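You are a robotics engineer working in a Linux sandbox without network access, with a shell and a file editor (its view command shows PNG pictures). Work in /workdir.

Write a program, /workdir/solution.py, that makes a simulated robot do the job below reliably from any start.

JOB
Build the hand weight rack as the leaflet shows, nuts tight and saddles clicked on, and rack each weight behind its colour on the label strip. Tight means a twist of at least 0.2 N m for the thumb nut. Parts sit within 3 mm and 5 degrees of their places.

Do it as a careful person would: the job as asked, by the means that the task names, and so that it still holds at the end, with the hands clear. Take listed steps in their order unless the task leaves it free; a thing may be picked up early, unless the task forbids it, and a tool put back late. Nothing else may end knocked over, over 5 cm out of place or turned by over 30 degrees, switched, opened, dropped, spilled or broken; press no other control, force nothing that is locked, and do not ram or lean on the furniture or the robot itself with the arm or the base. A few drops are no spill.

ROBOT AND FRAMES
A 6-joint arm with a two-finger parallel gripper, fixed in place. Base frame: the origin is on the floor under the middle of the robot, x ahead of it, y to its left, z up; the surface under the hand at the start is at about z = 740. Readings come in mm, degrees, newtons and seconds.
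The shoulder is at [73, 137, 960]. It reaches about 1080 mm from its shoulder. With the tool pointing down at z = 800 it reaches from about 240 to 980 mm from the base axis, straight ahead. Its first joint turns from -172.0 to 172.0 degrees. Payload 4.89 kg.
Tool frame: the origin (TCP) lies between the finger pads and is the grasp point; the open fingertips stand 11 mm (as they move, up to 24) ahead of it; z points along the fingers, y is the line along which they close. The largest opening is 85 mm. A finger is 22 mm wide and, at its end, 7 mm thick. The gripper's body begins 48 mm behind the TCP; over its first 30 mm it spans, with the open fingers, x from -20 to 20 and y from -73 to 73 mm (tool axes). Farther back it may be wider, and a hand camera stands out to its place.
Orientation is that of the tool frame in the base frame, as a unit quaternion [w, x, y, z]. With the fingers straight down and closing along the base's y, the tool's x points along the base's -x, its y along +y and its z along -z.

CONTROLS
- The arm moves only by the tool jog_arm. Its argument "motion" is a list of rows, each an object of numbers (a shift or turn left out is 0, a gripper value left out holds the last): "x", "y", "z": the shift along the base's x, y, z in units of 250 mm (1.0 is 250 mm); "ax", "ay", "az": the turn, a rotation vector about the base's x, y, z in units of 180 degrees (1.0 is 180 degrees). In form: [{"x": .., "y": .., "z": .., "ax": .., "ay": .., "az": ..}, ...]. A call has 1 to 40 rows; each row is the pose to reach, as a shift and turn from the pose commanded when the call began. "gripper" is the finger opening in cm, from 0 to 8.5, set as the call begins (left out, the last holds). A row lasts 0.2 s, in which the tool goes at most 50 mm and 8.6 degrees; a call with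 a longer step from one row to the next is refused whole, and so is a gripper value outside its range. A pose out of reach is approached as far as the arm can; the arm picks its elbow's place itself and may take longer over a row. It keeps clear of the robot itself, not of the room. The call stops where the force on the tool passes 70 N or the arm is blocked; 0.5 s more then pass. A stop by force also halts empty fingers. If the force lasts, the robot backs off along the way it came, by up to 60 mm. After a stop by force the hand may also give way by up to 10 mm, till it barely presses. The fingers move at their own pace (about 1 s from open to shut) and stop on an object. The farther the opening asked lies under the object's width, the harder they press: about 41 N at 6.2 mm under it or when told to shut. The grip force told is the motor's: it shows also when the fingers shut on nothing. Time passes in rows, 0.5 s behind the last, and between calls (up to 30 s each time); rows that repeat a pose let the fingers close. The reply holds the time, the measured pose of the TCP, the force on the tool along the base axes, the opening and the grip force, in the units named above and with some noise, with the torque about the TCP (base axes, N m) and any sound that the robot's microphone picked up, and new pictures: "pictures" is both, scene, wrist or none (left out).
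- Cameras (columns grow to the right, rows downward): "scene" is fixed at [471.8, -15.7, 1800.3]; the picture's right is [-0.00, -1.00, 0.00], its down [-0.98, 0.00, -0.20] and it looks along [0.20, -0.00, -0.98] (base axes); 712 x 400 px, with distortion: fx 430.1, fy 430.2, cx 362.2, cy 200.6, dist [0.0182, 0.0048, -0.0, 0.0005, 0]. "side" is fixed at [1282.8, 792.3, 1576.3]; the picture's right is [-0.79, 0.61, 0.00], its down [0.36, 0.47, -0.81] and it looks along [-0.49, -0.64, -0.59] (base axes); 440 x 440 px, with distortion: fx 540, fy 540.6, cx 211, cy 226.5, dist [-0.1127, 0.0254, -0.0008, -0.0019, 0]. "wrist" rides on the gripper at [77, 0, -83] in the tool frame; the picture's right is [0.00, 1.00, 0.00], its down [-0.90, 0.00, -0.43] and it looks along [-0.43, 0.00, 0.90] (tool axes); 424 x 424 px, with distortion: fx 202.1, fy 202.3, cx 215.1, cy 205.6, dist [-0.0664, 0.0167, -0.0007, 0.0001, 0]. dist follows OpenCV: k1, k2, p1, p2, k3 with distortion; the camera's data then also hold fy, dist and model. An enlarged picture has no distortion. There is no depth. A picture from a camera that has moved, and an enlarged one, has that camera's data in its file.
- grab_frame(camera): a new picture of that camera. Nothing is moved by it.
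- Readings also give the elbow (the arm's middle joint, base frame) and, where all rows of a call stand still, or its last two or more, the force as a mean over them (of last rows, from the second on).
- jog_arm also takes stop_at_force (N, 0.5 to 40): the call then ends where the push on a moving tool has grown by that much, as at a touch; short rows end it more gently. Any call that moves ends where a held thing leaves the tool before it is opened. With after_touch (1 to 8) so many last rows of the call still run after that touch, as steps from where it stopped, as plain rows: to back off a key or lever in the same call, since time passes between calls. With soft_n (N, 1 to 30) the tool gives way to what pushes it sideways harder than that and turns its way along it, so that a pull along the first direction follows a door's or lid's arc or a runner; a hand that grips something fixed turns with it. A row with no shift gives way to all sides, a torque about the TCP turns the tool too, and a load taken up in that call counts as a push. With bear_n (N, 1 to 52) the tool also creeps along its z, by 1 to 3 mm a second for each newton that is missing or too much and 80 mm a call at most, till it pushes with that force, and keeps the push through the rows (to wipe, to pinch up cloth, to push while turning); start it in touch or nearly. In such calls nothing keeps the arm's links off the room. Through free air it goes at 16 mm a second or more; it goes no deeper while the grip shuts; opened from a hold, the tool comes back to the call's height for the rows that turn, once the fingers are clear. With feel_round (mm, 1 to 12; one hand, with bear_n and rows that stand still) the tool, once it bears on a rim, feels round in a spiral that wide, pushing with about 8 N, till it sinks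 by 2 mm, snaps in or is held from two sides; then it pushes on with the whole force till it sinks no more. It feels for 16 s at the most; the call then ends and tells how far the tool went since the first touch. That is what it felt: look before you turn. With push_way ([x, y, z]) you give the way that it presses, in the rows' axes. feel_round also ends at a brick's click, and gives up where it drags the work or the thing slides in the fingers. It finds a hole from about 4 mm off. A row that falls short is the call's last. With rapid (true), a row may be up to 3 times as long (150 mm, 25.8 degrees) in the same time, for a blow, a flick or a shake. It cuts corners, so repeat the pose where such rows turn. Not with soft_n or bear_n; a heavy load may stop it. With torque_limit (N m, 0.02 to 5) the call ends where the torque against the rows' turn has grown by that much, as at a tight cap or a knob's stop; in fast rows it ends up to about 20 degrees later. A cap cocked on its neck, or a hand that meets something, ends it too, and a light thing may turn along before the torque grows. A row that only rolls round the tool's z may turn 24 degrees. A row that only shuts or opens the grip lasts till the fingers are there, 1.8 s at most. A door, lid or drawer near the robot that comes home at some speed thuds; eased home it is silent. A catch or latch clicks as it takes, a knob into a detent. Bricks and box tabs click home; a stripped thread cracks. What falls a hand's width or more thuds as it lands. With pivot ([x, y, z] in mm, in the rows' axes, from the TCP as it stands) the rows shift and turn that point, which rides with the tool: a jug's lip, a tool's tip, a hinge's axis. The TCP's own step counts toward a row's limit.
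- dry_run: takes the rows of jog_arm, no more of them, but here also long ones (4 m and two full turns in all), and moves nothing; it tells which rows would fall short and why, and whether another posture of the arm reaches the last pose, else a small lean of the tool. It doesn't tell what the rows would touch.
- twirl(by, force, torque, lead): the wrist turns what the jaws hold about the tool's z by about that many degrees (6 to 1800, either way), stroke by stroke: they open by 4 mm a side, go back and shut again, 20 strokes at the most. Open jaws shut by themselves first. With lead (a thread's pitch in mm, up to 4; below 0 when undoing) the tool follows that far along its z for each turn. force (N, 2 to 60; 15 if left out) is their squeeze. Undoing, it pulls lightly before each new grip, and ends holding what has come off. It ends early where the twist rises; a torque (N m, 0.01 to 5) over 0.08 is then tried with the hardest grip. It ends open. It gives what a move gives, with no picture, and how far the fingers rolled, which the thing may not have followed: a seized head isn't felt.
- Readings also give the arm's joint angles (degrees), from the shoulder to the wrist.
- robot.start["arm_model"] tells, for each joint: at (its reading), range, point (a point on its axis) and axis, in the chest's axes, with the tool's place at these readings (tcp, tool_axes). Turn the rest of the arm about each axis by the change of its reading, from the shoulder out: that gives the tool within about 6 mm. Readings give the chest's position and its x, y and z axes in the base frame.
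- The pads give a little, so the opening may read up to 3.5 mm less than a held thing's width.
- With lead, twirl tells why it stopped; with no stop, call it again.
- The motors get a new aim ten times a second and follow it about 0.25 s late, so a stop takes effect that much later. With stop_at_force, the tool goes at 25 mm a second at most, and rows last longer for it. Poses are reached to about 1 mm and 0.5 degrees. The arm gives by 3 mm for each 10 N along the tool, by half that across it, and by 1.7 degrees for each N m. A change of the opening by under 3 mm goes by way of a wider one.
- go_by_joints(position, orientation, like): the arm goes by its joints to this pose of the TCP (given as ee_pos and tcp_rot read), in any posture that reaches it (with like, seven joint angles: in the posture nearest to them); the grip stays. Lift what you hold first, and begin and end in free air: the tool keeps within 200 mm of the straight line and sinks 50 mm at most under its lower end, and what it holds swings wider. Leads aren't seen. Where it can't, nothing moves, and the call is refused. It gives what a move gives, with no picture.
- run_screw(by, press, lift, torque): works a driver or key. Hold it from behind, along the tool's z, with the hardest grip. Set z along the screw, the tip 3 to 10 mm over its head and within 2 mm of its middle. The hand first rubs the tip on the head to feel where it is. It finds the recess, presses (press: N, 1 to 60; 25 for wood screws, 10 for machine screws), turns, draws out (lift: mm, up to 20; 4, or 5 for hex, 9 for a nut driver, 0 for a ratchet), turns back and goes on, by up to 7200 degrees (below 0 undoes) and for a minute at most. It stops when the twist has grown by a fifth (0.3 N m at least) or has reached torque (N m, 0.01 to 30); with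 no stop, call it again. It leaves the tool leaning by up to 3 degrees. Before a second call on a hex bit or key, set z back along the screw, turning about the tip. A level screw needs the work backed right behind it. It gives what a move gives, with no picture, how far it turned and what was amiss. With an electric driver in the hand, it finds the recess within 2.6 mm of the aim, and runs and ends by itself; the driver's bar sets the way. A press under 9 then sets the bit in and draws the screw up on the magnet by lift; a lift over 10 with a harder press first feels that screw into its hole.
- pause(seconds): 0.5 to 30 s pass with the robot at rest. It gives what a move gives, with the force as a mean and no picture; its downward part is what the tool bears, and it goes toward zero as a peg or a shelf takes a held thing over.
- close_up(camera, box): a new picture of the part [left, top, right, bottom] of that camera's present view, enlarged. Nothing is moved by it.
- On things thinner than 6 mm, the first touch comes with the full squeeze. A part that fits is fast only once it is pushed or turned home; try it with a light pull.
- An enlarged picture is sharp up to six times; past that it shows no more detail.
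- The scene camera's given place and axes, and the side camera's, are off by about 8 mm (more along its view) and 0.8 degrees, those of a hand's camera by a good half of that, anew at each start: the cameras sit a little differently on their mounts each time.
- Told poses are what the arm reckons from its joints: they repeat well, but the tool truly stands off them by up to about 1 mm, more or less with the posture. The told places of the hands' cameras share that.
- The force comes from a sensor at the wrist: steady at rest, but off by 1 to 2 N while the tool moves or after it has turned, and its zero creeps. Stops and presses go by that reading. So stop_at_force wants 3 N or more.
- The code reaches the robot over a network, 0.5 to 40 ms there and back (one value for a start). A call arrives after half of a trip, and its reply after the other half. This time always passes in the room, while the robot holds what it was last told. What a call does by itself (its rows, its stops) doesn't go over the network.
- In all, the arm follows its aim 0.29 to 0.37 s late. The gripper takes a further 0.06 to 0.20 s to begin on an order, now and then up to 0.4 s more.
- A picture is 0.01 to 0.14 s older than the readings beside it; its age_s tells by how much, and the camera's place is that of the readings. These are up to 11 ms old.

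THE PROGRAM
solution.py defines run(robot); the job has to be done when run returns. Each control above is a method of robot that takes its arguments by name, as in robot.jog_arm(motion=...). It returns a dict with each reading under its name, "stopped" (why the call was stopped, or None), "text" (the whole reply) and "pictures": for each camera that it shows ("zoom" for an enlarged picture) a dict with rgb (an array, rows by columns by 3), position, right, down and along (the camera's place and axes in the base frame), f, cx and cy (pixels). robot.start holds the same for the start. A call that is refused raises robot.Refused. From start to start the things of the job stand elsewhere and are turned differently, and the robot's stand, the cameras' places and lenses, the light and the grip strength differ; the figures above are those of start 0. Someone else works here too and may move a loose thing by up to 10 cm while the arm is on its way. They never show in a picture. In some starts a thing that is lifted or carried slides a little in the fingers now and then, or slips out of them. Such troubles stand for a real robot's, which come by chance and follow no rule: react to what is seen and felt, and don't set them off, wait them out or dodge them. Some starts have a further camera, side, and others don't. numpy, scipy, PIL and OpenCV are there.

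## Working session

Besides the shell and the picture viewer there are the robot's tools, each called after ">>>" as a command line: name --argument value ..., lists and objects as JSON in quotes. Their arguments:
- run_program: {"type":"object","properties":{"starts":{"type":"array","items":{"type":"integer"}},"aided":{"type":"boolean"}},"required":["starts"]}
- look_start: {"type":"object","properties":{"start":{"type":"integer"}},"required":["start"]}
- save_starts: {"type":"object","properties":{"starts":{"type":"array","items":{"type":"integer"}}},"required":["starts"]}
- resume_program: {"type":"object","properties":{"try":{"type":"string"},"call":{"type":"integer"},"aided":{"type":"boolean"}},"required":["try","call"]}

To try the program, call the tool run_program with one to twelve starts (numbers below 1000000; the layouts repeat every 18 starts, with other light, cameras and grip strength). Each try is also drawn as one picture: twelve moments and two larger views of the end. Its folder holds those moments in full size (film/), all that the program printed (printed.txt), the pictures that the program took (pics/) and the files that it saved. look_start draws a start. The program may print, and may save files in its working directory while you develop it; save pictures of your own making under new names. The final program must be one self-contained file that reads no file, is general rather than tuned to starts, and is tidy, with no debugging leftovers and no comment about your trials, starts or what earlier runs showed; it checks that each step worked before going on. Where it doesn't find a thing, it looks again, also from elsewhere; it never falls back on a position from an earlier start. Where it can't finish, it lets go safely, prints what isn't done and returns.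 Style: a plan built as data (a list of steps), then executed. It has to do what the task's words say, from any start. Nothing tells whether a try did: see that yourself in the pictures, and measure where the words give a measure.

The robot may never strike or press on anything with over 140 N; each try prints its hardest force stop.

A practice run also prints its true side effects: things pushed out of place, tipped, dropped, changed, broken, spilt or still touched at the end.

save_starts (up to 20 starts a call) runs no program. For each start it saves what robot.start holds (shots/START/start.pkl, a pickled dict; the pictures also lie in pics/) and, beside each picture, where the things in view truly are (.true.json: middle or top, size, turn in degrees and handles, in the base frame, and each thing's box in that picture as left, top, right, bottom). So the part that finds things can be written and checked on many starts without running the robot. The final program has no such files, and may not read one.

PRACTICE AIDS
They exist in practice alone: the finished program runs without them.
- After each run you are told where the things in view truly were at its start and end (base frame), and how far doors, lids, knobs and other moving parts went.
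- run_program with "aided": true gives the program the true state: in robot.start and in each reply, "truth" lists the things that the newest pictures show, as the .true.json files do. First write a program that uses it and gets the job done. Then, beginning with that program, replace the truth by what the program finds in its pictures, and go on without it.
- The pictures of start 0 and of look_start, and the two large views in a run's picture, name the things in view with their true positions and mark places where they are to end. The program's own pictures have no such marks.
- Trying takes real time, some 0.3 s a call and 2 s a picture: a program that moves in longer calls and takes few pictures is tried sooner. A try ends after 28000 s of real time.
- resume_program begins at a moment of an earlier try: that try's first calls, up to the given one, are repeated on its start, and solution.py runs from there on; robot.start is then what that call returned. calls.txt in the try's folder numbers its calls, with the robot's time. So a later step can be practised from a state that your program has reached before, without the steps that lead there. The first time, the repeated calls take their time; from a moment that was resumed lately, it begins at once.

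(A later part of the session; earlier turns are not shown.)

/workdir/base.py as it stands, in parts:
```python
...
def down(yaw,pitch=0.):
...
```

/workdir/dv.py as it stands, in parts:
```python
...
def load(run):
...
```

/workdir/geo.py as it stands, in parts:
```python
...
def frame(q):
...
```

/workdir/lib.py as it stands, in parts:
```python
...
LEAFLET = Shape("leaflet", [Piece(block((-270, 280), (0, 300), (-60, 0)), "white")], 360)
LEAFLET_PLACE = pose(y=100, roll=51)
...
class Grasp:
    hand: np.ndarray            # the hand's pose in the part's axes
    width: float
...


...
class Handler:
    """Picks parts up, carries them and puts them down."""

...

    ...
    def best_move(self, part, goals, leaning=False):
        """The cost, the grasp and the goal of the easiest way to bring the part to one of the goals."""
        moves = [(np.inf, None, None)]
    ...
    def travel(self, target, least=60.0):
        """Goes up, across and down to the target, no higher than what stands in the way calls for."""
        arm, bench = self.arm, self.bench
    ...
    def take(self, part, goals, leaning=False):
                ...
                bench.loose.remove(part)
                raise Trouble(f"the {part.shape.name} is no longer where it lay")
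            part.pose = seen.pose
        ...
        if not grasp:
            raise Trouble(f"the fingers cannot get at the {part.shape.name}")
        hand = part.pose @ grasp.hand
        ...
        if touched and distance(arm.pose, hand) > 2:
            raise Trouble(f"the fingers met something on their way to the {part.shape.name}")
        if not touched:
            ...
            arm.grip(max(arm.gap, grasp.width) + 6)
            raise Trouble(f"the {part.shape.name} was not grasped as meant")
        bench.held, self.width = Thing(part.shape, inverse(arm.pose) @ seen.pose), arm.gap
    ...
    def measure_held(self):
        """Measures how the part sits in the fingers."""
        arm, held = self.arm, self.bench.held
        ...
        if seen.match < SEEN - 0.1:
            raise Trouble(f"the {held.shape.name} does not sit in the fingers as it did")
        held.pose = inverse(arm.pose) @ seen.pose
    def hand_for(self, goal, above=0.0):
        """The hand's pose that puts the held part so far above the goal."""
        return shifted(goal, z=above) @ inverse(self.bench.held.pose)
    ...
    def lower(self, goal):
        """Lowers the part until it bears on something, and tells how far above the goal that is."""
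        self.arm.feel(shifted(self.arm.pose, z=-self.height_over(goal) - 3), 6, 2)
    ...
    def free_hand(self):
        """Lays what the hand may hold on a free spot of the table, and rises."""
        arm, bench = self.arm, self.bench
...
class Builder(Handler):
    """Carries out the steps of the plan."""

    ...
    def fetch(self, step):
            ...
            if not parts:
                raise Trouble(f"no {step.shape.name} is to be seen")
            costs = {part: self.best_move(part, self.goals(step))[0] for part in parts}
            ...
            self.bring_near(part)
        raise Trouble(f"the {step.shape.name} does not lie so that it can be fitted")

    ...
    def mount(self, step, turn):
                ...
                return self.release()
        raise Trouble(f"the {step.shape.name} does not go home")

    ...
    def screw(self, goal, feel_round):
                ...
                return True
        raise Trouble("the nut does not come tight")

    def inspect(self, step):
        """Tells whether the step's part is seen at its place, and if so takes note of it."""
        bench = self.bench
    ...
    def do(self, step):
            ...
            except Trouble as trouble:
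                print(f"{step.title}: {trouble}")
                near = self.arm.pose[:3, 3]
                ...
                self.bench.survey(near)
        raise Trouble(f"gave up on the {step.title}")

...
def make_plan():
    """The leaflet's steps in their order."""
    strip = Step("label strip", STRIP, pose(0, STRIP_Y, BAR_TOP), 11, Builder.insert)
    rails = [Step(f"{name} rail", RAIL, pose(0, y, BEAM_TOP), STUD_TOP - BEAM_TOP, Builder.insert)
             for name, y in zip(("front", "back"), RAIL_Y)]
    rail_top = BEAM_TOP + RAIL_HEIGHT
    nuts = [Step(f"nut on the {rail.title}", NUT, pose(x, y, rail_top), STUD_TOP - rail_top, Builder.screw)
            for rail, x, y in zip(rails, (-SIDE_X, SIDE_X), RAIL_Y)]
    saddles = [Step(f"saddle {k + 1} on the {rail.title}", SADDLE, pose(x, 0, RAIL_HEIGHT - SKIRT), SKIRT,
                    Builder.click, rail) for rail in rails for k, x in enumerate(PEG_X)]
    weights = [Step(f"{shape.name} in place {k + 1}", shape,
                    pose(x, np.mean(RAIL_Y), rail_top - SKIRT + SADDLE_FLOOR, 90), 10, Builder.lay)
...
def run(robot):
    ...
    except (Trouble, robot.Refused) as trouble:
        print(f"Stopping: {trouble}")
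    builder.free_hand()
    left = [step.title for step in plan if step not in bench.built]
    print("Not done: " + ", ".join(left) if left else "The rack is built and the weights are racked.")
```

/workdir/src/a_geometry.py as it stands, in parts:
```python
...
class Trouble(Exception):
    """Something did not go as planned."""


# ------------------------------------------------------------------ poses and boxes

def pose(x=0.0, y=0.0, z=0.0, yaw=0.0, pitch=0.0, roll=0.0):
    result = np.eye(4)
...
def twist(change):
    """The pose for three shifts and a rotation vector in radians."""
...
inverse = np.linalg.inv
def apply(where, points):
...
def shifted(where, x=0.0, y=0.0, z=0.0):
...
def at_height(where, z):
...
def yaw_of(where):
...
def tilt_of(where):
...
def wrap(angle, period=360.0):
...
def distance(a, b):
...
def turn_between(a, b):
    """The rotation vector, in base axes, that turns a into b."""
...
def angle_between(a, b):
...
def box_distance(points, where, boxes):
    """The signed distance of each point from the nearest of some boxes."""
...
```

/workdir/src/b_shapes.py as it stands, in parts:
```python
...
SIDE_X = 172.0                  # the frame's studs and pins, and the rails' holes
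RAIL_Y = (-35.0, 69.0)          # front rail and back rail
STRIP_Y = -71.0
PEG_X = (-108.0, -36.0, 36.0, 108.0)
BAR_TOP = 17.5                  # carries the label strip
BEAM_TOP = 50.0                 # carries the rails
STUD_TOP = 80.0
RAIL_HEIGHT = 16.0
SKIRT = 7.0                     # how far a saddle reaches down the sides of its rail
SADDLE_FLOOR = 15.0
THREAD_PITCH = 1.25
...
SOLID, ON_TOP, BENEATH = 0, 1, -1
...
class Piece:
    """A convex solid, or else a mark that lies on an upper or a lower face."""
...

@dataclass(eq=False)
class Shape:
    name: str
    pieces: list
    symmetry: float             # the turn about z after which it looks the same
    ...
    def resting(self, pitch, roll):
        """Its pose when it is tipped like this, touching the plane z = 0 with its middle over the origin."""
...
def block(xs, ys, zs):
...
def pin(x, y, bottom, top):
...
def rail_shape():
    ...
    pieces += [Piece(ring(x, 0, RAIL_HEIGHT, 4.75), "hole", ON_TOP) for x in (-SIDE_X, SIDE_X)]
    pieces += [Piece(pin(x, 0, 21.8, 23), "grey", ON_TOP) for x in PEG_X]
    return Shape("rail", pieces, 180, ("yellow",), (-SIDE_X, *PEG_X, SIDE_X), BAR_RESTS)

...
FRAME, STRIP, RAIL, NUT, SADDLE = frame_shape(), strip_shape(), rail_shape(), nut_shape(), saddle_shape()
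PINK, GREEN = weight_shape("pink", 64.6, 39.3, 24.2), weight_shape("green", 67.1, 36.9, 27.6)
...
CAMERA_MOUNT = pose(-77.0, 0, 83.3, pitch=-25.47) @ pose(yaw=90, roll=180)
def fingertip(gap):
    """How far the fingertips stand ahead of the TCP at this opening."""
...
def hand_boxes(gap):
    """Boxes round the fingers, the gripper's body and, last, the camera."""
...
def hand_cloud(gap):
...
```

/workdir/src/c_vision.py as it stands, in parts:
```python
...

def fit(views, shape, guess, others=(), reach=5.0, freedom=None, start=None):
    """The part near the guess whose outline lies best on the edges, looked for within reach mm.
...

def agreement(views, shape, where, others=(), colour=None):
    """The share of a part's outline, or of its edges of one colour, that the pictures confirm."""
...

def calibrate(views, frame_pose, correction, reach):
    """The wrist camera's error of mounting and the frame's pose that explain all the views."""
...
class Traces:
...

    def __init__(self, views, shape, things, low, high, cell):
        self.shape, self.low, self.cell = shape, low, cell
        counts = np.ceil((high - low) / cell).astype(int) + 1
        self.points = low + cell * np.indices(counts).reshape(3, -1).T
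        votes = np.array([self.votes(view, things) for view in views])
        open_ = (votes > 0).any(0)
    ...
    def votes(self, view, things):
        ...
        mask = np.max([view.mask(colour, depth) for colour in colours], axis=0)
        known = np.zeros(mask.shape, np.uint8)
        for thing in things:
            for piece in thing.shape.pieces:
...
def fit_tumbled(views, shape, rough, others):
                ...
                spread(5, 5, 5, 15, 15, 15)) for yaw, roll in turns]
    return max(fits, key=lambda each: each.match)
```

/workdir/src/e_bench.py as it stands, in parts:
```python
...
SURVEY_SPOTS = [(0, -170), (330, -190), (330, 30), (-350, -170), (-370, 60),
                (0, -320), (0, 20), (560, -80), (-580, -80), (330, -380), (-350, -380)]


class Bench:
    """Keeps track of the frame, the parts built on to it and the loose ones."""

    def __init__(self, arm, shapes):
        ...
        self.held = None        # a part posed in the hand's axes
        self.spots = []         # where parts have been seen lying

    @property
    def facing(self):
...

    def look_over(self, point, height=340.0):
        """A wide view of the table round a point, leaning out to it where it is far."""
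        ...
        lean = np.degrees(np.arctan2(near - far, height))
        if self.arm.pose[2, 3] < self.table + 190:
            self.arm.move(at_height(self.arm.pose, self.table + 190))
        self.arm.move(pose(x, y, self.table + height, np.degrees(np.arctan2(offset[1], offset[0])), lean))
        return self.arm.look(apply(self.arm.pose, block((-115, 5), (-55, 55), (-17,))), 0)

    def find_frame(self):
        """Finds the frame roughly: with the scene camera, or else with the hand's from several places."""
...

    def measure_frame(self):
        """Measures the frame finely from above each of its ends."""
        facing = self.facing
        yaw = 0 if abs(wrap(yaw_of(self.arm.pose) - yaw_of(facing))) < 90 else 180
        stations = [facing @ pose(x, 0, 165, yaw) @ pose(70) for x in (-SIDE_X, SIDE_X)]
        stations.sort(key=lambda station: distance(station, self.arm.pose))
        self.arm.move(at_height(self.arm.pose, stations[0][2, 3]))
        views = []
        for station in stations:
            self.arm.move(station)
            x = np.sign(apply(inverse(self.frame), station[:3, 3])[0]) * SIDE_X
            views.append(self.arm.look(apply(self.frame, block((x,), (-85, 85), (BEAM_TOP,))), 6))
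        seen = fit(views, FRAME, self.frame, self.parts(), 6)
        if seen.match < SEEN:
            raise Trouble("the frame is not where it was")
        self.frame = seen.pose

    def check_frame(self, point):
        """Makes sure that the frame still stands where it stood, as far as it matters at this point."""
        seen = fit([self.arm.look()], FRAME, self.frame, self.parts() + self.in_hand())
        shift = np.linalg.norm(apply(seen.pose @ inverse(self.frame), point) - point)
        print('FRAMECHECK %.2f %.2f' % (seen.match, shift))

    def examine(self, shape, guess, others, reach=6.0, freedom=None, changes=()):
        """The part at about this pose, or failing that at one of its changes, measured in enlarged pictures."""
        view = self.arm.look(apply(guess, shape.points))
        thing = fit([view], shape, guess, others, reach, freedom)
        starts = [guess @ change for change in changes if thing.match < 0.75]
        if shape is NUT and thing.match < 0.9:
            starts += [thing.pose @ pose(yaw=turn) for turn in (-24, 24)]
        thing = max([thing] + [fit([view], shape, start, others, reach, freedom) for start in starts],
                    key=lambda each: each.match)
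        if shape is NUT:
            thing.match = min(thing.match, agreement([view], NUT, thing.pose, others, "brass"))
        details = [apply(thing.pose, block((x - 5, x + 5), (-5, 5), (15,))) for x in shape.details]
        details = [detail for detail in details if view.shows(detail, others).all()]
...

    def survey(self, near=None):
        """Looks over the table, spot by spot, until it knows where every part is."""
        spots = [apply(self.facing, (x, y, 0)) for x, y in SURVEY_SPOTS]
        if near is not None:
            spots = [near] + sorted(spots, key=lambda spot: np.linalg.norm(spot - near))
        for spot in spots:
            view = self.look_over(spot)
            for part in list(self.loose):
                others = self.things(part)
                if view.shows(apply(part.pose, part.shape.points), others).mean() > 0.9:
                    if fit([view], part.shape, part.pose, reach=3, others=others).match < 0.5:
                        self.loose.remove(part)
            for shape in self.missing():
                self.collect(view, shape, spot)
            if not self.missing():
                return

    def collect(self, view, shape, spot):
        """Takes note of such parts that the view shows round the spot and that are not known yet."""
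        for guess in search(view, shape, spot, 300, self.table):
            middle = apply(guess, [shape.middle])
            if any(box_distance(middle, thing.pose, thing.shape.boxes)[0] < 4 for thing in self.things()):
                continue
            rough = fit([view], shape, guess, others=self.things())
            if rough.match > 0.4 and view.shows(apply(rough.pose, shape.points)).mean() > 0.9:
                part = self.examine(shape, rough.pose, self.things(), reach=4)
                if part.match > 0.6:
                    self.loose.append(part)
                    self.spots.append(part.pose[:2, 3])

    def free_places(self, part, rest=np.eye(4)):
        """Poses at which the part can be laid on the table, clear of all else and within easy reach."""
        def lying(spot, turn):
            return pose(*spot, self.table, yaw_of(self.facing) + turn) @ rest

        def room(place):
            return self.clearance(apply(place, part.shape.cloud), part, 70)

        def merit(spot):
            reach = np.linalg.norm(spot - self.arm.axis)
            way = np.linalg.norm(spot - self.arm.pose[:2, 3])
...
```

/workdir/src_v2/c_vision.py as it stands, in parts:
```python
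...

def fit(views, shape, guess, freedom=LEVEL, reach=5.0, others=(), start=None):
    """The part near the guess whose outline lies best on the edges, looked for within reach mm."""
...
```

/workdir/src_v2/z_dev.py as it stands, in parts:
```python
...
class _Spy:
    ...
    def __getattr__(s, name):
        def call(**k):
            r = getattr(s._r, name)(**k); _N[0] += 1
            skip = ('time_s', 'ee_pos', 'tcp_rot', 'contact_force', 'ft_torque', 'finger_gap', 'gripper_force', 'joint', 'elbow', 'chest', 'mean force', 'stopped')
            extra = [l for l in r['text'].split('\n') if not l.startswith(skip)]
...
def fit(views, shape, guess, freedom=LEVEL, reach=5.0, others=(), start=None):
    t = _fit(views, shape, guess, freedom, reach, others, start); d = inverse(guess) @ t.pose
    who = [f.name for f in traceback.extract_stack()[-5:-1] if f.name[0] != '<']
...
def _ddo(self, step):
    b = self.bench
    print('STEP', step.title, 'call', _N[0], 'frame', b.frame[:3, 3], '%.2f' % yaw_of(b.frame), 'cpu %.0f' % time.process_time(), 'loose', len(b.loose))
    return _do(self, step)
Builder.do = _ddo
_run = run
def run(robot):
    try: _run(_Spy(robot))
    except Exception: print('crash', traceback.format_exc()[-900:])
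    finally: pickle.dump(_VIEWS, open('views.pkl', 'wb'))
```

```bash
cd /workdir && grep -ho "heard[^']*" runs/007_*/log.txt | sort | uniq -c; python3 - <<'E'
p='src/b_shapes.py'; s=open(p).read()
s=s.replace('''    pieces += [Piece(pin(x, 0, 21.8, 23), "grey", ON_TOP) for x in PEG_X]
''','''    pieces += [Piece(pin(x, 0, RAIL_HEIGHT, 23), "any", crisp=0) for x in PEG_X]
    pieces += [Piece(pin(x, 0, 21.8, 23), "grey", ON_TOP) for x in PEG_X]
''')
s=s.replace('''

@dataclass(eq=False)
class Thing:''','''
    def settled(self, where, table):
        """The pose with a face flat on the table, if it is that nearly."""
        normals = ConvexHull(self.points).equations[:, :3] @ where[:3, :3].T
        flat = where.copy()
        flat[:3, :3] = twist(np.r_[0, 0, 0, np.cross(normals[normals[:, 2].argmin()], (0, 0, -1))])[:3, :3] @ flat[:3, :3]
        flat = shifted(flat, *(apply(where, self.middle) - apply(flat, self.middle)))
        flat = shifted(flat, z=table - apply(flat, self.points)[:, 2].min())
        return flat if np.abs(apply(flat, self.points) - apply(where, self.points)).max() < 3 else where


@dataclass(eq=False)
class Thing:''')
open(p,'w').write(s)

p='src/c_vision.py'; s=open(p).read()
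s=s.replace('''        known = np.zeros(mask.shape, np.uint8)
''','''        bore = int(14 * view.focal / depth) | 1
        mask = cv2.morphologyEx(mask, cv2.MORPH_CLOSE, cv2.getStructuringElement(cv2.MORPH_ELLIPSE, (bore, bore)))
        known = np.zeros(mask.shape, np.uint8)
''')
a=s.index("def agreement("); b=s.index("def calibrate(")
s=s[:a]+'''def confirmed(view, shape, where, others=(), colour=None, within=0.4):
    """For each sample of a part's outline, or of its edges of one colour: whether the picture has an edge there."""
    outline = outline_of(view, shape, where, others)
    if colour:
        outline = outline.only(outline.colours == colour)
    if not len(outline.points):
        return np.zeros(0, bool)
    depth = np.linalg.norm(apply(where, outline.points.mean(0)) - view.pose[:3, 3])
    tolerance = max(1.0, within * view.focal / depth)
    return np.abs(edge_offsets(view, outline, 3 * tolerance)) < tolerance


def agreement(views, shape, where, others=(), colour=None):
    """The share of the outline that the pictures confirm."""
    samples = np.concatenate([confirmed(view, shape, where, others, colour) for view in views])
    return float(samples.mean()) if len(samples) >= 8 else 0.0


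'''+s[b:]
s=s.replace("    return max(fits, key=lambda each: each.match)\n","    return max(fits, key=lambda each: each.match - tilt_of(each.pose) / 9000)\n")
open(p,'w').write(s)

p='src/e_bench.py'; s=open(p).read()
s=s.replace('''(330, -380), (-350, -380)]
''','''(330, -380), (-350, -380)]

# Places of the camera round a point that is looked at from all sides; x points away from the robot.
ROUND_VIEWS = [(-220, 0, 320), (0, 220, 320), (170, 0, 320), (0, -220, 320)]
''')
s=s.replace('''        self.spots = []         # where parts have been seen lying
''','''        self.spots = []         # where parts have been seen lying
        self.random = np.random.default_rng(0)
''')
s=s.replace('''    def find_frame(self):''','''    def look_round(self, point, points=None):
        """Views of a point from four sides: enlarged on the points, or else wide."""
        arm = self.arm
        offset = point[:2] - arm.axis
        centre = pose(*point, np.degrees(np.arctan2(offset[1], offset[0])))
        self.rise()
        views = []
        for eye in apply(centre, ROUND_VIEWS):
            far = np.linalg.norm(eye[:2] - arm.axis)
            eye[:2] = arm.axis + (eye[:2] - arm.axis) * np.clip(far, 280, 720) / far
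            x, y, z = apply(inverse(centre), eye)
            roll, pitch = np.degrees([-np.arctan2(y, z), np.arctan2(x, np.hypot(y, z))])
            hand = centre @ pose(x, y, z, roll=roll) @ pose(pitch=pitch + 13) @ pose(*-CAMERA_MOUNT[:3, 3])
            while self.clearance(apply(hand, hand_cloud(WIDE)), enough=50) < 50:
                hand = hand @ pose(z=10)
            arm.move(hand)
            views.append(arm.look(points, 30))
        return views

    def find_frame(self):''')
s=s.replace('''        if self.arm.pose[2, 3] < self.table + 190:
            self.arm.move(at_height(self.arm.pose, self.table + 190))
        self.arm.move(pose(x, y''','''        self.rise()
        self.arm.move(pose(x, y''')
s=s.replace('''    def look_over(self''','''    def rise(self, height=190.0):
        if self.arm.pose[2, 3] < self.table + height - 3:
            self.arm.move(at_height(self.arm.pose, self.table + height))

    def look_over(self''')
a=s.index("    def measure_frame("); b=s.index("    def examine(")
s=s[:a]+'''    def measure_frame(self):
        """Measures the frame finely, and finds it anew if it has been moved."""
        before = self.frame
        for _ in range(3):
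            seen = fit(self.look_at_ends(), FRAME, self.frame, self.parts(), 6)
            if seen.match > SEEN - 0.1:
                self.frame = seen.pose
                return
            self.find_frame()
            if angle_between(before, self.frame) > 90:
                self.frame = self.frame @ pose(yaw=180)
        raise Trouble("the frame cannot be measured")

    def look_at_ends(self):
        facing = self.facing
        yaw = 0 if abs(wrap(yaw_of(self.arm.pose) - yaw_of(facing))) < 90 else 180
        stations = [facing @ pose(x, 0, 190, yaw) @ pose(70) for x in (-SIDE_X, SIDE_X)]
        self.rise()
        views = []
        for station in sorted(stations, key=lambda station: distance(station, self.arm.pose)):
            self.arm.move(station)
            x = np.sign(apply(inverse(self.frame), station[:3, 3])[0]) * SIDE_X
            views.append(self.arm.look(apply(self.frame, block((x,), (-85, 85), (BEAM_TOP,))), 6))
        return views

    def check_rack(self):
        """Makes sure that what the camera sees of the rack still stands where it stood."""
        view, things = self.arm.look(), self.things() + self.in_hand()
        samples = np.concatenate([confirmed(view, thing.shape, thing.pose, set(things) - {thing}, within=1.5)
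                                  for thing in things[:1 + len(self.built)]])
        print('RACKCHECK', len(samples), '%.2f' % samples.mean())
        if len(samples) > 40 and samples.mean() < 0.3:
            raise Trouble("the rack is not where it was")

'''+s[b:]
a=s.index("    def survey("); b=s.index("    def free_places(")
s=s[:a]+'''    def survey(self, near=None):
        """Looks over the table, spot by spot and ever more thoroughly, until it knows where every part is."""
        spots = [apply(self.facing, (x, y, 0)) for x, y in SURVEY_SPOTS]
        looks = list(product((self.scan, self.hunt), spots))[:-4]
        if near is not None:
            looks.sort(key=lambda look: (look[0] == self.hunt, np.linalg.norm(look[1] - near)))
            looks = [(self.scan, near), (self.hunt, near)] + looks
        for look, spot in looks:
            look(np.r_[spot[:2], self.table])
            if not self.missing():
                return

    def scan(self, spot):
        """Forgets the parts round the spot that are gone, and takes note of new ones that stand upright."""
        view = self.look_over(spot)

        def in_sight(part):
            return view.shows(apply(part.pose, part.shape.cloud), self.things(part)).mean()

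        for part in list(self.loose):
            if in_sight(part) > 0.9 and fit([view], part.shape, part.pose, self.things(part), 3).match < 0.5:
                self.loose.remove(part)
        for shape in self.missing():
            for guess in search(view, shape, spot, 300, self.table):
                middle = apply(guess, [shape.middle])
                if any(box_distance(middle, thing.pose, thing.shape.boxes)[0] < 4 for thing in self.things()):
                    continue
                rough = fit([view], shape, guess, self.things())
                if rough.match > 0.4 and in_sight(rough) > 0.75:
                    part = self.examine(shape, rough.pose, self.things(), 4)
                    if part.match > 0.72:
                        self.loose.append(part)
                        self.spots.append(part.pose[:2, 3])

    def hunt(self, spot):
        """Looks round the spot for parts that have fallen over or on to the rack."""
        views = self.look_round(spot)
        for shape in self.missing():
            traces = Traces(views, shape, self.things(), spot - [260, 260, 0], spot + [260, 260, 150])
            for _ in range(3):
                rough = traces.best_pose(self.random)
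                part = None if rough is None else self.identify(shape, rough)
                if part:
                    self.loose.append(part)
                    break

    def identify(self, shape, rough):
        """The part near this pose, however it lies, or None if there is no such part."""
        points = apply(rough, shape.points)
        views = self.look_round(points.mean(0), points)
        low = np.maximum(points.min(0) - 25, [-np.inf, -np.inf, self.table])
        rough = Traces(views, shape, self.things(), low, points.max(0) + 25).best_pose(self.random)
        if rough is None:
            return None
        part = fit_tumbled(views, shape, rough, self.things())
        part.pose = shape.settled(part.pose, self.table)
        print('IDENT', shape.name, [v.n for v in views], '%.2f' % part.match, part.middle, 'up', part.pose[2, :3])
        return part if part.match > SEEN - 0.05 else None

'''+s[b:]
s=s.replace("def free_places(self, part, rest=np.eye(4)):","def free_places(self, part, rest):")
open(p,'w').write(s)

p='src/c_vision.py'; s=open(p).read()
s=s.replace('''    def __init__(self, views, shape, things, low, high, cell):
        self.shape, self.low, self.cell = shape, low, cell
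        counts = np.ceil((high - low) / cell).astype(int) + 1
        self.points = low + cell * np.indices(counts).reshape(3, -1).T
''','''    def __init__(self, views, shape, things, low, high):
        self.shape, self.low = shape, low
        self.cell = max(2.0, np.cbrt(np.prod(high - low) / 300000))
        counts = np.ceil((high - low) / self.cell).astype(int) + 1
        self.points = low + self.cell * np.indices(counts).reshape(3, -1).T
''')
open(p,'w').write(s)
E
cat > src/f_build.py <<'E'

# ------------------------------------------------------------------ handling parts

@dataclass
class Grasp:
    hand: np.ndarray            # the hand's pose in the part's axes
    width: float
    cost: float


@lru_cache
def grasps_of(shape, leaning):
    """The ways to hold a part: from straight above it, or else from all sides."""
    if shape is NUT:            # each hold: where, how wide, how far the tips reach past, its cost
        holds = [(pose(z=11, yaw=yaw), 26, 8, 0) for yaw in range(0, 180, 36)]
    elif shape is SADDLE:
        holds = [(pose(z=11), 33, 8, 0), (pose(z=17, yaw=90), 52, 7, 3)]
    elif shape in (STRIP, RAIL):
        holds = [(pose(x, 0, 8), shape.size[1], 5.4, abs(x) / 4) for x in (0, -12, 12)]
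        thickness = shape.boxes[0, 1, 2]
        holds += [(pose(0, y, thickness / 2, roll=90), thickness, 5, 0) for y in (-9.5, 9.5) if leaning]
    else:
        holds = [(pose(z=shape.middle[2], roll=roll), 23, 16, 0) for roll in (range(0, 360, 10) if leaning else (0,))]
    leans = product(range(0, 360, 6), (1, 0.75, 0.6, 0.45)) if leaning else [(0, 1)]
    return [Grasp(spot @ pose(yaw=yaw) @ pose(pitch=pitch) @ pose(z=fingertip(width) - share * depth),
                  width, cost + 6 * (1 - share))
            for (pitch, share), (spot, width, depth, cost), yaw in product(leans, holds, (0, 180))]


class Handler:
    """Picks parts up, carries them and puts them down."""

    def __init__(self, arm, bench):
        self.arm, self.bench = arm, bench
        self.width = 0.0        # of what the fingers hold

    def effort(self, hand, width, part):
        """How awkward it is to come to the part with the hand at this pose, and to leave again."""
        if tilt_of(hand) > 62:
            return np.inf
        points = apply(hand, hand_cloud(round(width) + 3))
        if points[:, 2].min() < self.bench.table + 2 + tilt_of(hand) / 25:
            return np.inf
        roll = abs(self.arm.roll(hand))
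        spare = FULL_STRETCH - max(self.arm.stretch(hand), self.arm.stretch(hand @ pose(z=150)))
        if roll > 162 or spare < 3:
            return np.inf
        ways = [np.eye(3)[2], hand[:3, 2]][:1 + (tilt_of(hand) > 5)]
        room = self.bench.clearance(np.vstack([points] + [points + far * way for way in ways for far in (18, 40)]), part, 5)
        if room < -1:
            return np.inf
        return roll / 100 + tilt_of(hand) / 20 + max(0, 25 - spare) / 6 + 1.5 * (5 - room)

    def best_move(self, part, goals, leaning=False):
        """The cost, the grasp and the goal of the easiest way to bring the part to one of the goals."""
        shape = part.shape
        goals = [goal @ turn for goal in goals for turn in shape.turns]
        turning = [angle_between(part.pose, goal) / 200 for goal in goals]
        options = [(grasp.cost + self.effort(part.pose @ grasp.hand, grasp.width, part), grasp)
                   for grasp in grasps_of(shape, leaning)]
        best = np.inf, None, None
        for cost, grasp in sorted(options, key=lambda option: option[0]):
            if cost >= best[0]:
                break
            if box_distance(shape.cloud, grasp.hand, hand_boxes(grasp.width)[8:]).min() < 12:
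                continue
            for goal, turn in zip(goals, turning):
                hand = goal @ grasp.hand
                if cost + turn + tilt_of(hand) / 20 < best[0]:
                    move = cost + turn + self.effort(hand, grasp.width, part), grasp, goal
                    best = min(best, move, key=lambda each: each[0])
        return best

    def travel(self, target, least=60.0):
        """Goes up, across and down to the target, no higher than what stands in the way calls for."""
        arm, bench = self.arm, self.bench
        points, margin = hand_cloud(round(arm.gap)), 14.0
        if bench.held:
            points = np.vstack([points, apply(bench.held.pose, bench.held.shape.cloud)])
            margin += bench.held.shape.size[0] / 25
        way = np.vstack([apply(at_height(each, 0), points) for each in [arm.pose] + arm.path(target, 25)])
        z = max(bench.table + least - way[:, 2].min(), min(arm.pose[2, 3], target[2, 3]))
        while bench.clearance(way + [0, 0, z], enough=margin) < margin:
            z += 8
        for corner in (at_height(arm.pose, max(z, arm.pose[2, 3])), at_height(target, max(z, target[2, 3])), target):
            if not arm.is_at(corner, 2, 1):
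                arm.move(corner, 35 if bench.held else 45)
                self.check_grip()

    def check_grip(self):
        if self.bench.held and self.arm.gap < self.width - 4:
            raise Trouble(f"the {self.bench.held.shape.name} has slipped")

    def take(self, part, goals, leaning=False):
        """Picks the part up so that it can be brought to one of the goals, and tells to which."""
        arm, bench = self.arm, self.bench
        _, grasp, goal = self.best_move(part, goals, leaning)
        if grasp:
            self.travel(part.pose @ grasp.hand @ pose(z=95))
            arm.grip(grasp.width + 30)
            seen = bench.examine(part.shape, part.pose, bench.things(part))
            if seen.match < SEEN:
                bench.loose.remove(part)
                raise Trouble(f"the {part.shape.name} is no longer where it lay")
            part.pose = seen.pose
            _, grasp, goal = self.best_move(part, [goal], leaning)
        if not grasp:
            raise Trouble(f"the fingers cannot get at the {part.shape.name}")
        self.reach_round(part, grasp)
        self.pick_up(part, grasp)
        return goal

    def reach_round(self, part, grasp):
        """Brings the open fingers to either side of the part."""
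        arm, hand = self.arm, part.pose @ grasp.hand
        if angle_between(arm.pose, hand) > 15:
            self.travel(hand @ pose(z=95))
        points = apply(hand, hand_cloud(round(grasp.width)))
        floor = (points[:, 2].min() - self.bench.table - 2) / (abs(hand[2, 1]) + 0.01)
        arm.grip(grasp.width + np.clip(min(self.bench.clearance(points, part), 2 * floor), 4, 16))
        proud = apply(inverse(grasp.hand), part.shape.points)[:, 2].max() + fingertip(grasp.width)
        before = hand @ pose(z=min(proud + 5, 50))
        arm.move(hand @ pose(z=60))
        touched = arm.feel(before, 6, 5)
        if not touched:
            arm.settle(before)
            touched = arm.feel(hand, 6)
        if touched and distance(arm.pose, hand) > 2:
            self.bench.loose.remove(part)
            raise Trouble(f"the fingers met something on their way to the {part.shape.name}")
        if not touched:
            arm.settle(hand)

    def pick_up(self, part, grasp):
        arm, bench = self.arm, self.bench
        arm.grip(SHUT)
        bench.loose.remove(part)
        seen = bench.examine(part.shape, part.pose, bench.things(), 4)
        if abs(arm.gap - grasp.width) > 3.5 or seen.match < SEEN - 0.2:
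            arm.grip(max(arm.gap, grasp.width) + 6)
            raise Trouble(f"the {part.shape.name} was not grasped as meant")
        bench.held, self.width = Thing(part.shape, inverse(arm.pose) @ seen.pose), arm.gap
        start = arm.pose
        caught = arm.feel(shifted(start, z=20), 18, 5)
        self.check_grip()
        if caught:
            arm.move(start)
            self.release()
            raise Trouble(f"the {part.shape.name} is caught on something")

    def measure_held(self):
        """Measures how the part sits in the fingers."""
        arm, held = self.arm, self.bench.held
        self.check_grip()
        back = inverse(held.pose)
        slides = [back @ pose(x, 0, z, pitch=pitch) @ held.pose
                  for x, z, pitch in product((-6, 0, 6), (6, 0, -6, -12), (-10, 0, 10))]
        seen = self.bench.examine(held.shape, arm.pose @ held.pose, (), 4, spread(2, 0.3, 1, 0.1, 2, 0.1, back), slides)
        print('HELD', held.shape.name, '%.2f' % seen.match, (inverse(arm.pose) @ seen.pose - held.pose)[:3, 3], turn_between(held.pose, inverse(arm.pose) @ seen.pose))
        if seen.match < SEEN - 0.1:
            raise Trouble(f"the {held.shape.name} does not sit in the fingers as it did")
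        held.pose = inverse(arm.pose) @ seen.pose

    def hand_for(self, goal, above=0.0):
        """The hand's pose that puts the held part so far above the goal."""
        return shifted(goal, z=above) @ inverse(self.bench.held.pose)

    def awkwardness(self, goal):
        """What it takes to bring the held part to this goal."""
        hand = self.hand_for(goal)
        return min(self.effort(hand, self.width, None), 100 + tilt_of(hand)) + angle_between(hand, self.arm.pose) / 200

    def height_over(self, goal):
        return (self.arm.pose @ self.bench.held.pose)[2, 3] - goal[2, 3]

    def lower(self, goal):
        """Lowers the part until it bears on something, and tells how far above the goal that is."""
        self.arm.feel(shifted(self.arm.pose, z=-self.height_over(goal) - 3), 6, 2)
        self.check_grip()
        return self.height_over(goal)

    def release(self):
        self.arm.grip(self.arm.gap + (11 if abs(self.arm.pose[2, 1]) < 0.3 else 5))
        self.bench.held = None
        self.arm.move(self.arm.pose @ pose(z=70), 15)

    def put_down(self, goal):
        self.travel(self.hand_for(goal, 20), 20)
        self.lower(shifted(goal, z=-10))
        self.release()

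    def lay_out(self, part):
        """Lays a part that cannot be taken from above on a free spot: upright if it can, else a quarter turn nearer."""
        for rest in ((0, 0), *part.shape.rests):
            places = self.bench.free_places(part, part.shape.resting(*rest))
            if self.best_move(part, places, leaning=True)[1]:
                print('LAYOUT', part.shape.name, rest)
                return self.put_down(self.take(part, places, leaning=True))
        self.bench.loose.remove(part)
        raise Trouble(f"the fingers cannot get at the {part.shape.name}")

    def free_hand(self):
        """Lays what the hand may hold on a free spot of the table, and rises."""
        arm, bench = self.arm, self.bench
        if bench.held and arm.gap > 5:
            shape = bench.held.shape
            places = [place @ turn for rest in ((0, 0), *shape.rests) for turn in shape.turns
                      for place in bench.free_places(bench.held, shape.resting(*rest))]
            self.width = arm.gap
            self.put_down(min(places, key=lambda place: self.awkwardness(place) + tilt_of(place) / 3))
        bench.held = None
        if arm.pose[2, 3] < bench.table + 150:
            arm.move(arm.pose @ pose(z=bench.table + 150 - arm.pose[2, 3]))


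# ------------------------------------------------------------------ building

ATTEMPTS = 8
NUT_TORQUE = 0.4                # N m


@dataclass(eq=False)
class Step:
    title: str
    shape: Shape
    place: np.ndarray           # in the axes of the part that carries it
    entry: float                # how far above its place the part first meets the rack
    proud: float                # how far above its place it may stand when it has been set on
    fasten: object = None       # the Builder's method that takes it from there
    carrier: "Step" = None      # none stands for the frame


class Builder(Handler):
    """Carries out the steps of the plan."""

    def __init__(self, arm, bench, plan):
        super().__init__(arm, bench)
        self.plan = plan

    def goal(self, step):
        carrier = self.bench.built[step.carrier].pose if step.carrier else np.eye(4)
        return self.bench.frame @ carrier @ step.place

    def fetch(self, step):
        """Takes the handiest part for the step."""
        goals = [self.goal(step)]
        for _ in range(5):
            costs = {part: self.best_move(part, goals)[0] if tilt_of(part.pose) < 2 else np.inf
                     for part in self.bench.loose if part.shape is step.shape}
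            if not costs:
                raise Missing(f"no {step.shape.name} is to be seen")
            part = min(costs, key=lambda each: (not self.in_the_way(each), costs[each], self.arm.stretch(each.pose)))
            if costs[part] < np.inf:
                return self.take(part, goals)
            self.lay_out(part)
            self.bench.survey(apply(self.arm.pose, (0, 0, -80)))
        raise Trouble(f"the {step.shape.name} does not lie so that it can be fitted")

    def in_the_way(self, part):
        return (np.abs(apply(inverse(self.bench.frame), part.middle)) < FRAME.size / 2)[:2].all()

    def measure_carrier(self, step):
        """Measures afresh how the rail runs under the hand."""
        arm, bench = self.arm, self.bench
        rail = bench.built[step.carrier]
        stretch = [self.goal(step)[:3, 3], apply(at_height(arm.pose, self.goal(step)[2, 3]), (-85, 0, 0))]
        seen = fit([arm.look(stretch)], RAIL, bench.frame @ rail.pose, bench.parts(rail) + bench.in_hand(), 3,
                   spread(0.001, 2, 0.001, 0.001, 0.001, 0.001))
        if seen.match > SEEN:
            rail.pose = inverse(bench.frame) @ seen.pose

    def mount(self, step):
        """Sets the held part on its place, measuring anew whenever it catches; tells whether it is fast there."""
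        for _ in range(4):
            turn = min(step.shape.turns, key=lambda each: self.awkwardness(self.goal(step) @ each))
            self.travel(self.hand_for(self.goal(step) @ turn, step.entry + 25))
            self.bench.check_rack()
            if step.carrier:
                self.measure_carrier(step)
            self.measure_held()
            goal = self.goal(step) @ turn
            if self.insert(step, goal):
                return step.fasten is None or step.fasten(self, goal)
        raise Trouble(f"the {step.shape.name} does not go home")

    def insert(self, step, goal):
        """Lowers the part on to its place, feeling round for pins; tells whether it went down far enough."""
        arm = self.arm
        arm.snapped = False
        arm.settle(self.hand_for(goal, step.entry + 4))
        first = self.lower(goal)
        if first > step.proud and step.shape not in (PINK, GREEN) and not arm.snapped:
            arm.jog([arm.pose] * 5, bear_n=12, feel_round=2.5)
            self.check_grip()
        print('INSERT', step.title, '%.1f' % first, (inverse(goal) @ self.arm.pose @ self.bench.held.pose)[:3, 3], arm.snapped)
        return arm.snapped or self.height_over(goal) < step.proud

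    def click(self, goal):
        """Presses the saddle down and listens for its snap."""
        if not self.arm.snapped:
            self.arm.jog([self.arm.pose] * 6, bear_n=14)
            self.check_grip()
        return self.arm.snapped

    def screw(self, goal):
        """Turns the nut down until it is tight."""
        arm = self.arm
        for _ in range(6):
            reply = arm.note(arm.robot.twirl(by=1800, lead=THREAD_PITCH, torque=NUT_TORQUE))
            print('SCREW', self.height_over(goal))
            if reply["stopped"]:
                return True
        self.release()
        raise Trouble("the nut does not come tight")

    def inspect(self, step):
        """Tells whether the step's part is seen at its place, and if so takes note of it."""
        bench, goal = self.bench, self.goal(step)

        def in_place(seen):
            off = inverse(goal) @ seen.pose
            print('PLACED', step.title, '%.2f' % seen.match, off[:3, 3], turn_between(np.eye(4), off))
            turned = tilt_of(seen.pose) if step.shape is NUT else angle_between(goal, seen.pose)
            return seen.match > SEEN - 0.05 and distance(goal, seen.pose) < 2.5 and turned < 4

        freedom = spread(3, 3, 1, 0.3, 1, 20)
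        seen = bench.examine(step.shape, goal, bench.things(), 4, freedom)
        if not in_place(seen):
            views = bench.look_round(goal[:3, 3], apply(goal, step.shape.points))
            seen = fit(views, step.shape, goal @ pose(yaw=yaw_of(inverse(goal) @ seen.pose)), bench.things(), 4, freedom)
            if not in_place(seen):
                return False
        off = inverse(goal) @ seen.pose
        bench.built[step] = Thing(step.shape, inverse(bench.frame) @ goal @ pose(*off[:2, 3], yaw=yaw_of(off)))
        return True

    def places_for(self, step):
        """The steps at which to try the part: a saddle snaps on some pegs only, so it may serve any that is free."""
        if step.shape is not SADDLE:
            return [step]
        free = [each for each in self.plan if each.shape is SADDLE and each not in self.bench.built]
        return sorted(free, key=lambda each: [other.place[0, 3] for other in free].index(each.place[0, 3])
                      < free.index(each))

    def attempt(self, step):
        self.fetch(step)
        for place in self.places_for(step):
            if self.mount(place):
                self.release()
                if not self.inspect(place):
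                    raise Trouble(f"the {place.title} is not seen at its place")
                return
        raise Trouble(f"the {step.shape.name} does not hold")

    def do(self, step):
        """Works on the step until it is done; after each trouble it frees the hand and looks about."""
        troubles, upset = 0, False
        while step not in self.bench.built:
            try:
                if upset:
                    self.free_hand()
                    near = apply(self.arm.pose, (0, 0, -100))
                    self.bench.measure_frame()
                    self.bench.survey(near)
                    upset = False
                elif step.shape is not SADDLE or not any(each.shape is SADDLE for each in self.bench.built):
                    self.bench.measure_frame()
                self.attempt(step)
            except Trouble as trouble:
                print(f"{step.title}: {trouble}")
                troubles, upset = troubles + (ATTEMPTS // 2 if isinstance(trouble, Missing) else 1), True
                if troubles >= ATTEMPTS:
                    raise Trouble(f"gave up on the {step.title}") from trouble

    def review(self):
        """Looks whether the parts that lie loose on the rack are still at their places."""
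        bench = self.bench
        for step in self.plan:
            if step.shape in (STRIP, PINK, GREEN):
                bench.look_over(apply(bench.facing, (0, 70, 0)), 280)
                del bench.built[step]
                self.inspect(step)


# ------------------------------------------------------------------ the job

def make_plan():
    """The leaflet's steps in their order."""
    strip = Step("label strip", STRIP, pose(0, STRIP_Y, BAR_TOP), entry=11, proud=2)
    rails = [Step(f"{name} rail", RAIL, pose(0, y, BEAM_TOP), entry=STUD_TOP - BEAM_TOP, proud=2)
             for name, y in zip(("front", "back"), RAIL_Y)]
    rail_top = BEAM_TOP + RAIL_HEIGHT
    nuts = [Step(f"nut on the {rail.title}", NUT, pose(x, y, rail_top), entry=STUD_TOP - rail_top, proud=10.5,
                 fasten=Builder.screw) for rail, x, y in zip(rails, (-SIDE_X, SIDE_X), RAIL_Y)]
    saddles = [Step(f"saddle {k + 1} on the {rail.title}", SADDLE, pose(x, 0, RAIL_HEIGHT - SKIRT), entry=SKIRT,
                    proud=2, fasten=Builder.click, carrier=rail) for rail in rails for k, x in enumerate(PEG_X)]
    weights = [Step(f"{shape.name} in place {k + 1}", shape,
                    pose(x, np.mean(RAIL_Y), rail_top - SKIRT + SADDLE_FLOOR, 90), entry=10, proud=3)
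               for k, (x, shape) in enumerate(zip(PEG_X, (PINK, PINK, GREEN, GREEN)))]
    return [strip, *rails, *nuts, *saddles, *weights]


def run(robot):
    plan = make_plan()
    arm = Arm(robot)
    bench = Bench(arm, [step.shape for step in plan])
    builder = Builder(arm, bench, plan)
    try:
        bench.calibrate_camera()
        bench.survey()
        for _ in range(3):
            for step in plan:
                builder.do(step)
            builder.review()
            if len(bench.built) == len(plan):
                break
    except (Trouble, robot.Refused) as trouble:
        print(f"Stopping: {trouble}")
        builder.free_hand()
    left = [step.title for step in plan if step not in bench.built]
    print("Not done: " + ", ".join(left) if left else "The rack is built and the weights are racked.")
E
python3 - <<'E'
p='/workdir/src/a_geometry.py'; s=open(p).read()
s=s.replace('''    """Something did not go as planned."""
''','''    """Something did not go as planned."""


class Missing(Trouble):
    """A part is not to be found."""
''')
open(p,'w').write(s)
p='/workdir/src/z_dev.py'; s=open(p).read()
s=s.replace("def fit(views, shape, guess, freedom=LEVEL, reach=5.0, others=(), start=None):","def fit(views, shape, guess, others=(), reach=5.0, freedom=None, start=None):").replace("_fit(views, shape, guess, freedom, reach, others, start)","_fit(views, shape, guess, others, reach, freedom, start)")
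s=s.replace('''    print('STEP', step.title, 'call', _N[0], 'frame', b.frame[:3, 3], '%.2f' % yaw_of(b.frame), 'cpu %.0f' % time.process_time(), 'loose', len(b.loose))
    return _do(self, step)
''','''    if step in b.built: return
    print('STEP', step.title, 'call', _N[0], 't', self.arm.reading['time_s'], 'frame', b.frame[:3, 3], '%.2f' % yaw_of(b.frame), 'cpu %.0f' % time.process_time(), 'wall %.0f' % (time.time() - _T0), 'loose', len(b.loose))
    return _do(self, step)
_T0 = time.time(); _LIMIT = [4500]
''')
s=s.replace('''            r = getattr(s._r, name)(**k); _N[0] += 1
''','''            if time.time() - _T0 > _LIMIT[0]: raise RuntimeError('dev time limit')
            r = getattr(s._r, name)(**k); _N[0] += 1
''')
s=s.replace("format_exc()[-900:]","format_exc()[-500:]")
open(p,'w').write(s)
E
./build.sh dev; nproc; cat t_lay.py | head -50
```

```text
      3 heard: snap
2
import json,glob,pickle,numpy as np,cv2
from lib import *
from tools import mont
ims=[]
for s in range(18):
    st=pickle.load(open(f'shots/{s}/start.pkl','rb')); p=st['pictures']['scene']
    T=json.load(open(f'shots/{s}/pics/000_scene.true.json'))['things']
    f=[t for t in T if 'frame' in t['name']][0]; F=pose(*f['centre'][:2],740,f['yaw'])
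    if F[:2,1]@(F[:2,3]-[60,0])<0: F=F@pose(yaw=180)
    v=View(p); c=3.0
    xs,ys=np.meshgrid(np.arange(-640,520,c),np.arange(380,-380,-c))
    px=v.project(apply(F,np.c_[xs.ravel(),ys.ravel(),np.zeros(xs.size)]))[0].reshape(*xs.shape,2).astype(np.float32)
    im=cv2.remap(v.rgb,px,None,cv2.INTER_CUBIC).clip(0,255)
    for y in (100,): cv2.line(im,(0,int((380-y)/c)),(30,int((380-y)/c)),(255,0,0),1)
    ims.append(im*min(2,170/np.percentile(im,80))); ims[-1]=ims[-1].clip(0,255)
mont(ims,4,'v/a.png',0.8)
```

```bash
cd /workdir && python3 - <<'E'
import json
T=json.load(open('shots/0/pics/000_scene.true.json'))['things']
for t in T: print({k:v for k,v in t.items() if k in('name','centre','yaw','size','id')}) if 'weight' in t['name'] or 'strip' in t['name'] else 0
E
cat > t6.py <<'E'
import json,pickle,time,sys,types
from lib import *
np.set_printoptions(precision=1, suppress=True, linewidth=200)
def mock(s):
    st=pickle.load(open(f'shots/{s}/start.pkl','rb'))
    arm=Arm(types.SimpleNamespace(start=st)); plan=make_plan(); b=Bench(arm,[p.shape for p in plan]); B=Builder(arm,b,plan)
    for t in json.load(open(f'shots/{s}/pics/000_scene.true.json'))['things']:
        n=t['name']; P=pose(*t['centre'][:2],740,t['yaw'])
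        if 'frame' in n: b.frame=P; continue
        sh=STRIP if 'strip' in n else RAIL if 'rail' in n else NUT if 'nut' in n else SADDLE if 'saddle' in n else (PINK if t['centre'][2]<762.5 else GREEN) if 'vinyl' in n else None
        if sh: b.loose.append(Thing(sh,P)); b.spots.append(P[:2,3])
    return B
if __name__=='__main__':
  for s in range(18):
    B=mock(s); b=B.bench; out=[]
    for step in B.plan:
        goals=[B.goal(step)]
        costs={p:B.best_move(p,goals) for p in b.loose if p.shape is step.shape}
        if costs:
            p=min(costs,key=lambda p:(costs[p][0],B.arm.stretch(p.pose))); c=costs[p][0]
            if c==np.inf:
                t0=time.time(); pl=b.free_places(p,p.shape.resting(0,0)); c2,g,goal=B.best_move(p,pl,True)
                out.append('[%s r%.0f lean %s %.0fs]'%(p.shape.name[:5],np.linalg.norm(p.pose[:2,3]-B.arm.axis),'NONE' if g is None else '%.1f t%.0f'%(c2,tilt_of(p.pose@g.hand)),time.time()-t0))
            else: out.append('%.0f'%c)
            b.loose.remove(p)
        b.built[step]=Thing(step.shape,inverse(b.frame)@goals[0])
    print(s,*out)
E
python3 t6.py
```

```text
{'name': 'hand weight rack frame', 'centre': [734.0, -176.0, 780.0], 'size': [372.0, 170.0, 80.0], 'yaw': -135.0}
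{'name': 'label strip', 'centre': [586.0, 37.0, 747.0], 'size': [290.0, 24.0, 14.0], 'yaw': -131.0}
{'name': 'vinyl hand weight', 'centre': [939.0, 38.0, 761.0], 'size': [49.0, 130.0, 42.0], 'yaw': -64.0}
{'name': 'vinyl hand weight', 'centre': [820.0, 250.0, 761.0], 'size': [49.0, 130.0, 42.0], 'yaw': -28.0}
{'name': 'vinyl hand weight', 'centre': [1037.0, -19.0, 764.0], 'size': [55.0, 135.0, 48.0], 'yaw': -29.0}
{'name': 'vinyl hand weight', 'centre': [886.0, 177.0, 764.0], 'size': [55.0, 135.0, 48.0], 'yaw': -48.0}
0 4 1 6 3 3 1 1 2 2 2 2 2 3 1 [green r977 lean 2.7 t24 3s]
1 4 1 7 3 3 1 2 2 2 2 8 3 9 1 [green r988 lean 5.0 t23 1s]
2 4 1 1 3 3 1 2 2 2 [saddl r404 lean 1.3 t0 1s] 5 1 [pink  r924 lean 1.6 t12 2s] [green r905 lean 1.7 t10 2s] [green r1002 lean 4.9 t27 1s]
3 5 1 1 3 3 2 2 2 2 2 5 1 3 1 [green r959 lean 2.1 t16 1s]
4 4 2 2 3 3 2 2 1 2 2 [saddl r625 lean 11.8 t42 1s] 1 3 0 0
5 4 2 7 3 3 1 2 2 2 2 2 0 [pink  r682 lean 3.6 t16 2s] 0 [green r917 lean 0.9 t6 1s]
6 4 2 2 3 12 2 2 2 2 2 2 0 [pink  r645 lean 10.5 t20 3s] 0 1
7 4 1 2 3 3 2 2 2 2 5 2 7 [pink  r928 lean 9.7 t21 1s] 1 [green r1023 lean 6.2 t31 1s]
8 4 2 2 12 13 1 2 2 2 3 2 1 4 1 [green r1021 lean 5.7 t31 1s]
9 4 1 5 3 3 1 1 2 2 2 [saddl r700 lean NONE 1s] 1 1 1 [green r964 lean 2.8 t16 2s]
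10 4 1 1 3 3 1 1 2 2 2 6 2 [pink  r917 lean 3.3 t10 1s] 1 [green r972 lean 3.6 t16 2s]
11 4 1 2 3 3 2 2 2 2 2 2 1 1 1 [green r898 lean NONE 3s]
12 4 2 7 3 3 1 1 1 1 2 [saddl r735 lean NONE 1s] [pink  r675 lean 6.2 t6 3s] [pink  r796 lean 7.7 t6 2s] 0 1
13 5 1 1 3 3 1 2 2 2 2 6 1 [pink  r905 lean 1.0 t6 2s] 1 [green r985 lean 4.5 t23 2s]
14 4 1 2 3 4 1 1 1 2 2 2 6 [pink  r850 lean 5.9 t10 2s] 1 [green r939 lean 2.0 t12 2s]
15 4 2 2 3 3 1 1 1 2 2 2 1 3 0 [green r906 lean 3.9 t6 3s]
16 4 2 2 3 3 1 1 1 1 2 2 1 [pink  r761 lean NONE 3s] 0 0
17 4 2 2 3 4 2 2 2 1 2 2 1 4 1 1
```

```bash
cd /workdir && python3 - <<'E'
s=open('t6.py').read()
s=s.replace("        if sh: b.loose","        if 'vinyl' in n: P=P@pose(yaw=90)\n        if sh: b.loose")
s=s.replace("            b.loose.remove(p)","""            if c>7.5 and p.shape not in (PINK,GREEN):
                out.append('{%s at %s:'%(p.shape.name,apply(inverse(b.facing),p.middle)[:2]))
                for g in grasps_of(p.shape,False)[:4]:
                    h=p.pose@g.hand; pts=apply(h,hand_cloud(g.width+3))
                    w=min((box_distance(pts,t.pose,t.shape.boxes).min(),t.shape.name[:5]) for t in b.things(p)+[Thing(LEAFLET,b.facing@LEAFLET_PLACE)])
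                    out.append('r%.0f %.0f%s g%.0f'%(B.arm.roll(h),*w,min(B.effort(goals[0]@t@g.hand,g.width,p) for t in p.shape.turns)))
            b.loose.remove(p)""")
open('t6.py','w').write(s)
E
python3 t6.py
```

```text
0 4 1 6 3 3 1 1 2 2 2 2 1 2 1 [green r977 lean 4.7 t21 4s]
1 4 1 7 3 3 1 2 2 2 2 8 {saddle at [258.2  80.8]: r-107 -5leafl g1 r73 -5leafl g1 r-17 3leafl g2 r163 3leafl g2 1 2 1 [green r988 lean 2.8 t24 2s]
2 4 1 1 3 3 1 2 2 2 [saddl r404 lean 1.3 t0 1s] {saddle at [ 300.3 -258.3]: r-74 146frame ginf r106 146frame ginf r16 168frame ginf r-164 139frame ginf 5 1 [pink  r924 lean 2.2 t12 3s] [green r905 lean 1.3 t6 3s] [green r1002 lean 5.0 t27 2s]
3 5 1 1 3 3 2 2 2 2 2 5 1 1 1 [green r959 lean 3.9 t16 2s]
4 4 2 2 3 3 2 2 1 2 2 [saddl r625 lean 11.8 t42 2s] {saddle at [235.6  83.9]: r-44 -7leafl g1 r136 -7leafl g1 r46 -6frame g2 r-134 -6frame g2 1 1 1 1
5 4 2 7 3 4 1 2 2 2 2 2 1 1 1 [green r917 lean 2.2 t10 3s]
6 4 2 2 3 3 2 2 2 2 2 2 1 1 1 1
7 4 1 2 3 3 2 2 2 2 5 2 1 [pink  r928 lean 2.3 t12 2s] 1 [green r1023 lean 7.3 t32 1s]
8 4 2 2 3 3 1 2 2 2 3 2 1 5 1 [green r1021 lean 6.9 t32 1s]
9 4 1 5 3 3 1 1 2 2 2 [saddl r700 lean NONE 1s] {saddle at [249.9 111.6]: r-68 -28leafl g1 r112 -28leafl g1 r22 -9leafl g2 r-158 -18leafl g2 1 1 1 [green r964 lean 2.7 t16 2s]
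10 4 1 1 3 3 1 1 2 2 2 6 1 [pink  r917 lean 1.3 t6 2s] 1 [green r972 lean 3.9 t16 2s]
11 4 1 2 3 3 2 2 2 2 2 2 1 1 1 [green r898 lean NONE 3s]
12 4 2 7 3 3 1 1 1 1 2 [saddl r735 lean NONE 1s] {saddle at [263.  121.3]: r-57 -30leafl g1 r123 -30leafl g1 r33 -13leafl g2 r-147 -27leafl g2 1 6 1 1
13 5 1 1 3 3 1 2 2 2 2 6 1 [pink  r905 lean 2.2 t12 2s] 1 [green r985 lean 4.7 t23 2s]
14 4 1 2 3 4 1 1 1 2 2 2 1 1 1 [green r939 lean 1.8 t12 3s]
15 4 2 2 3 3 1 1 1 2 2 2 1 5 1 [green r906 lean 5.5 t27 3s]
16 4 2 2 3 3 1 1 1 1 2 2 1 1 1 1
17 4 2 2 3 4 2 2 2 1 2 2 1 1 1 2
```

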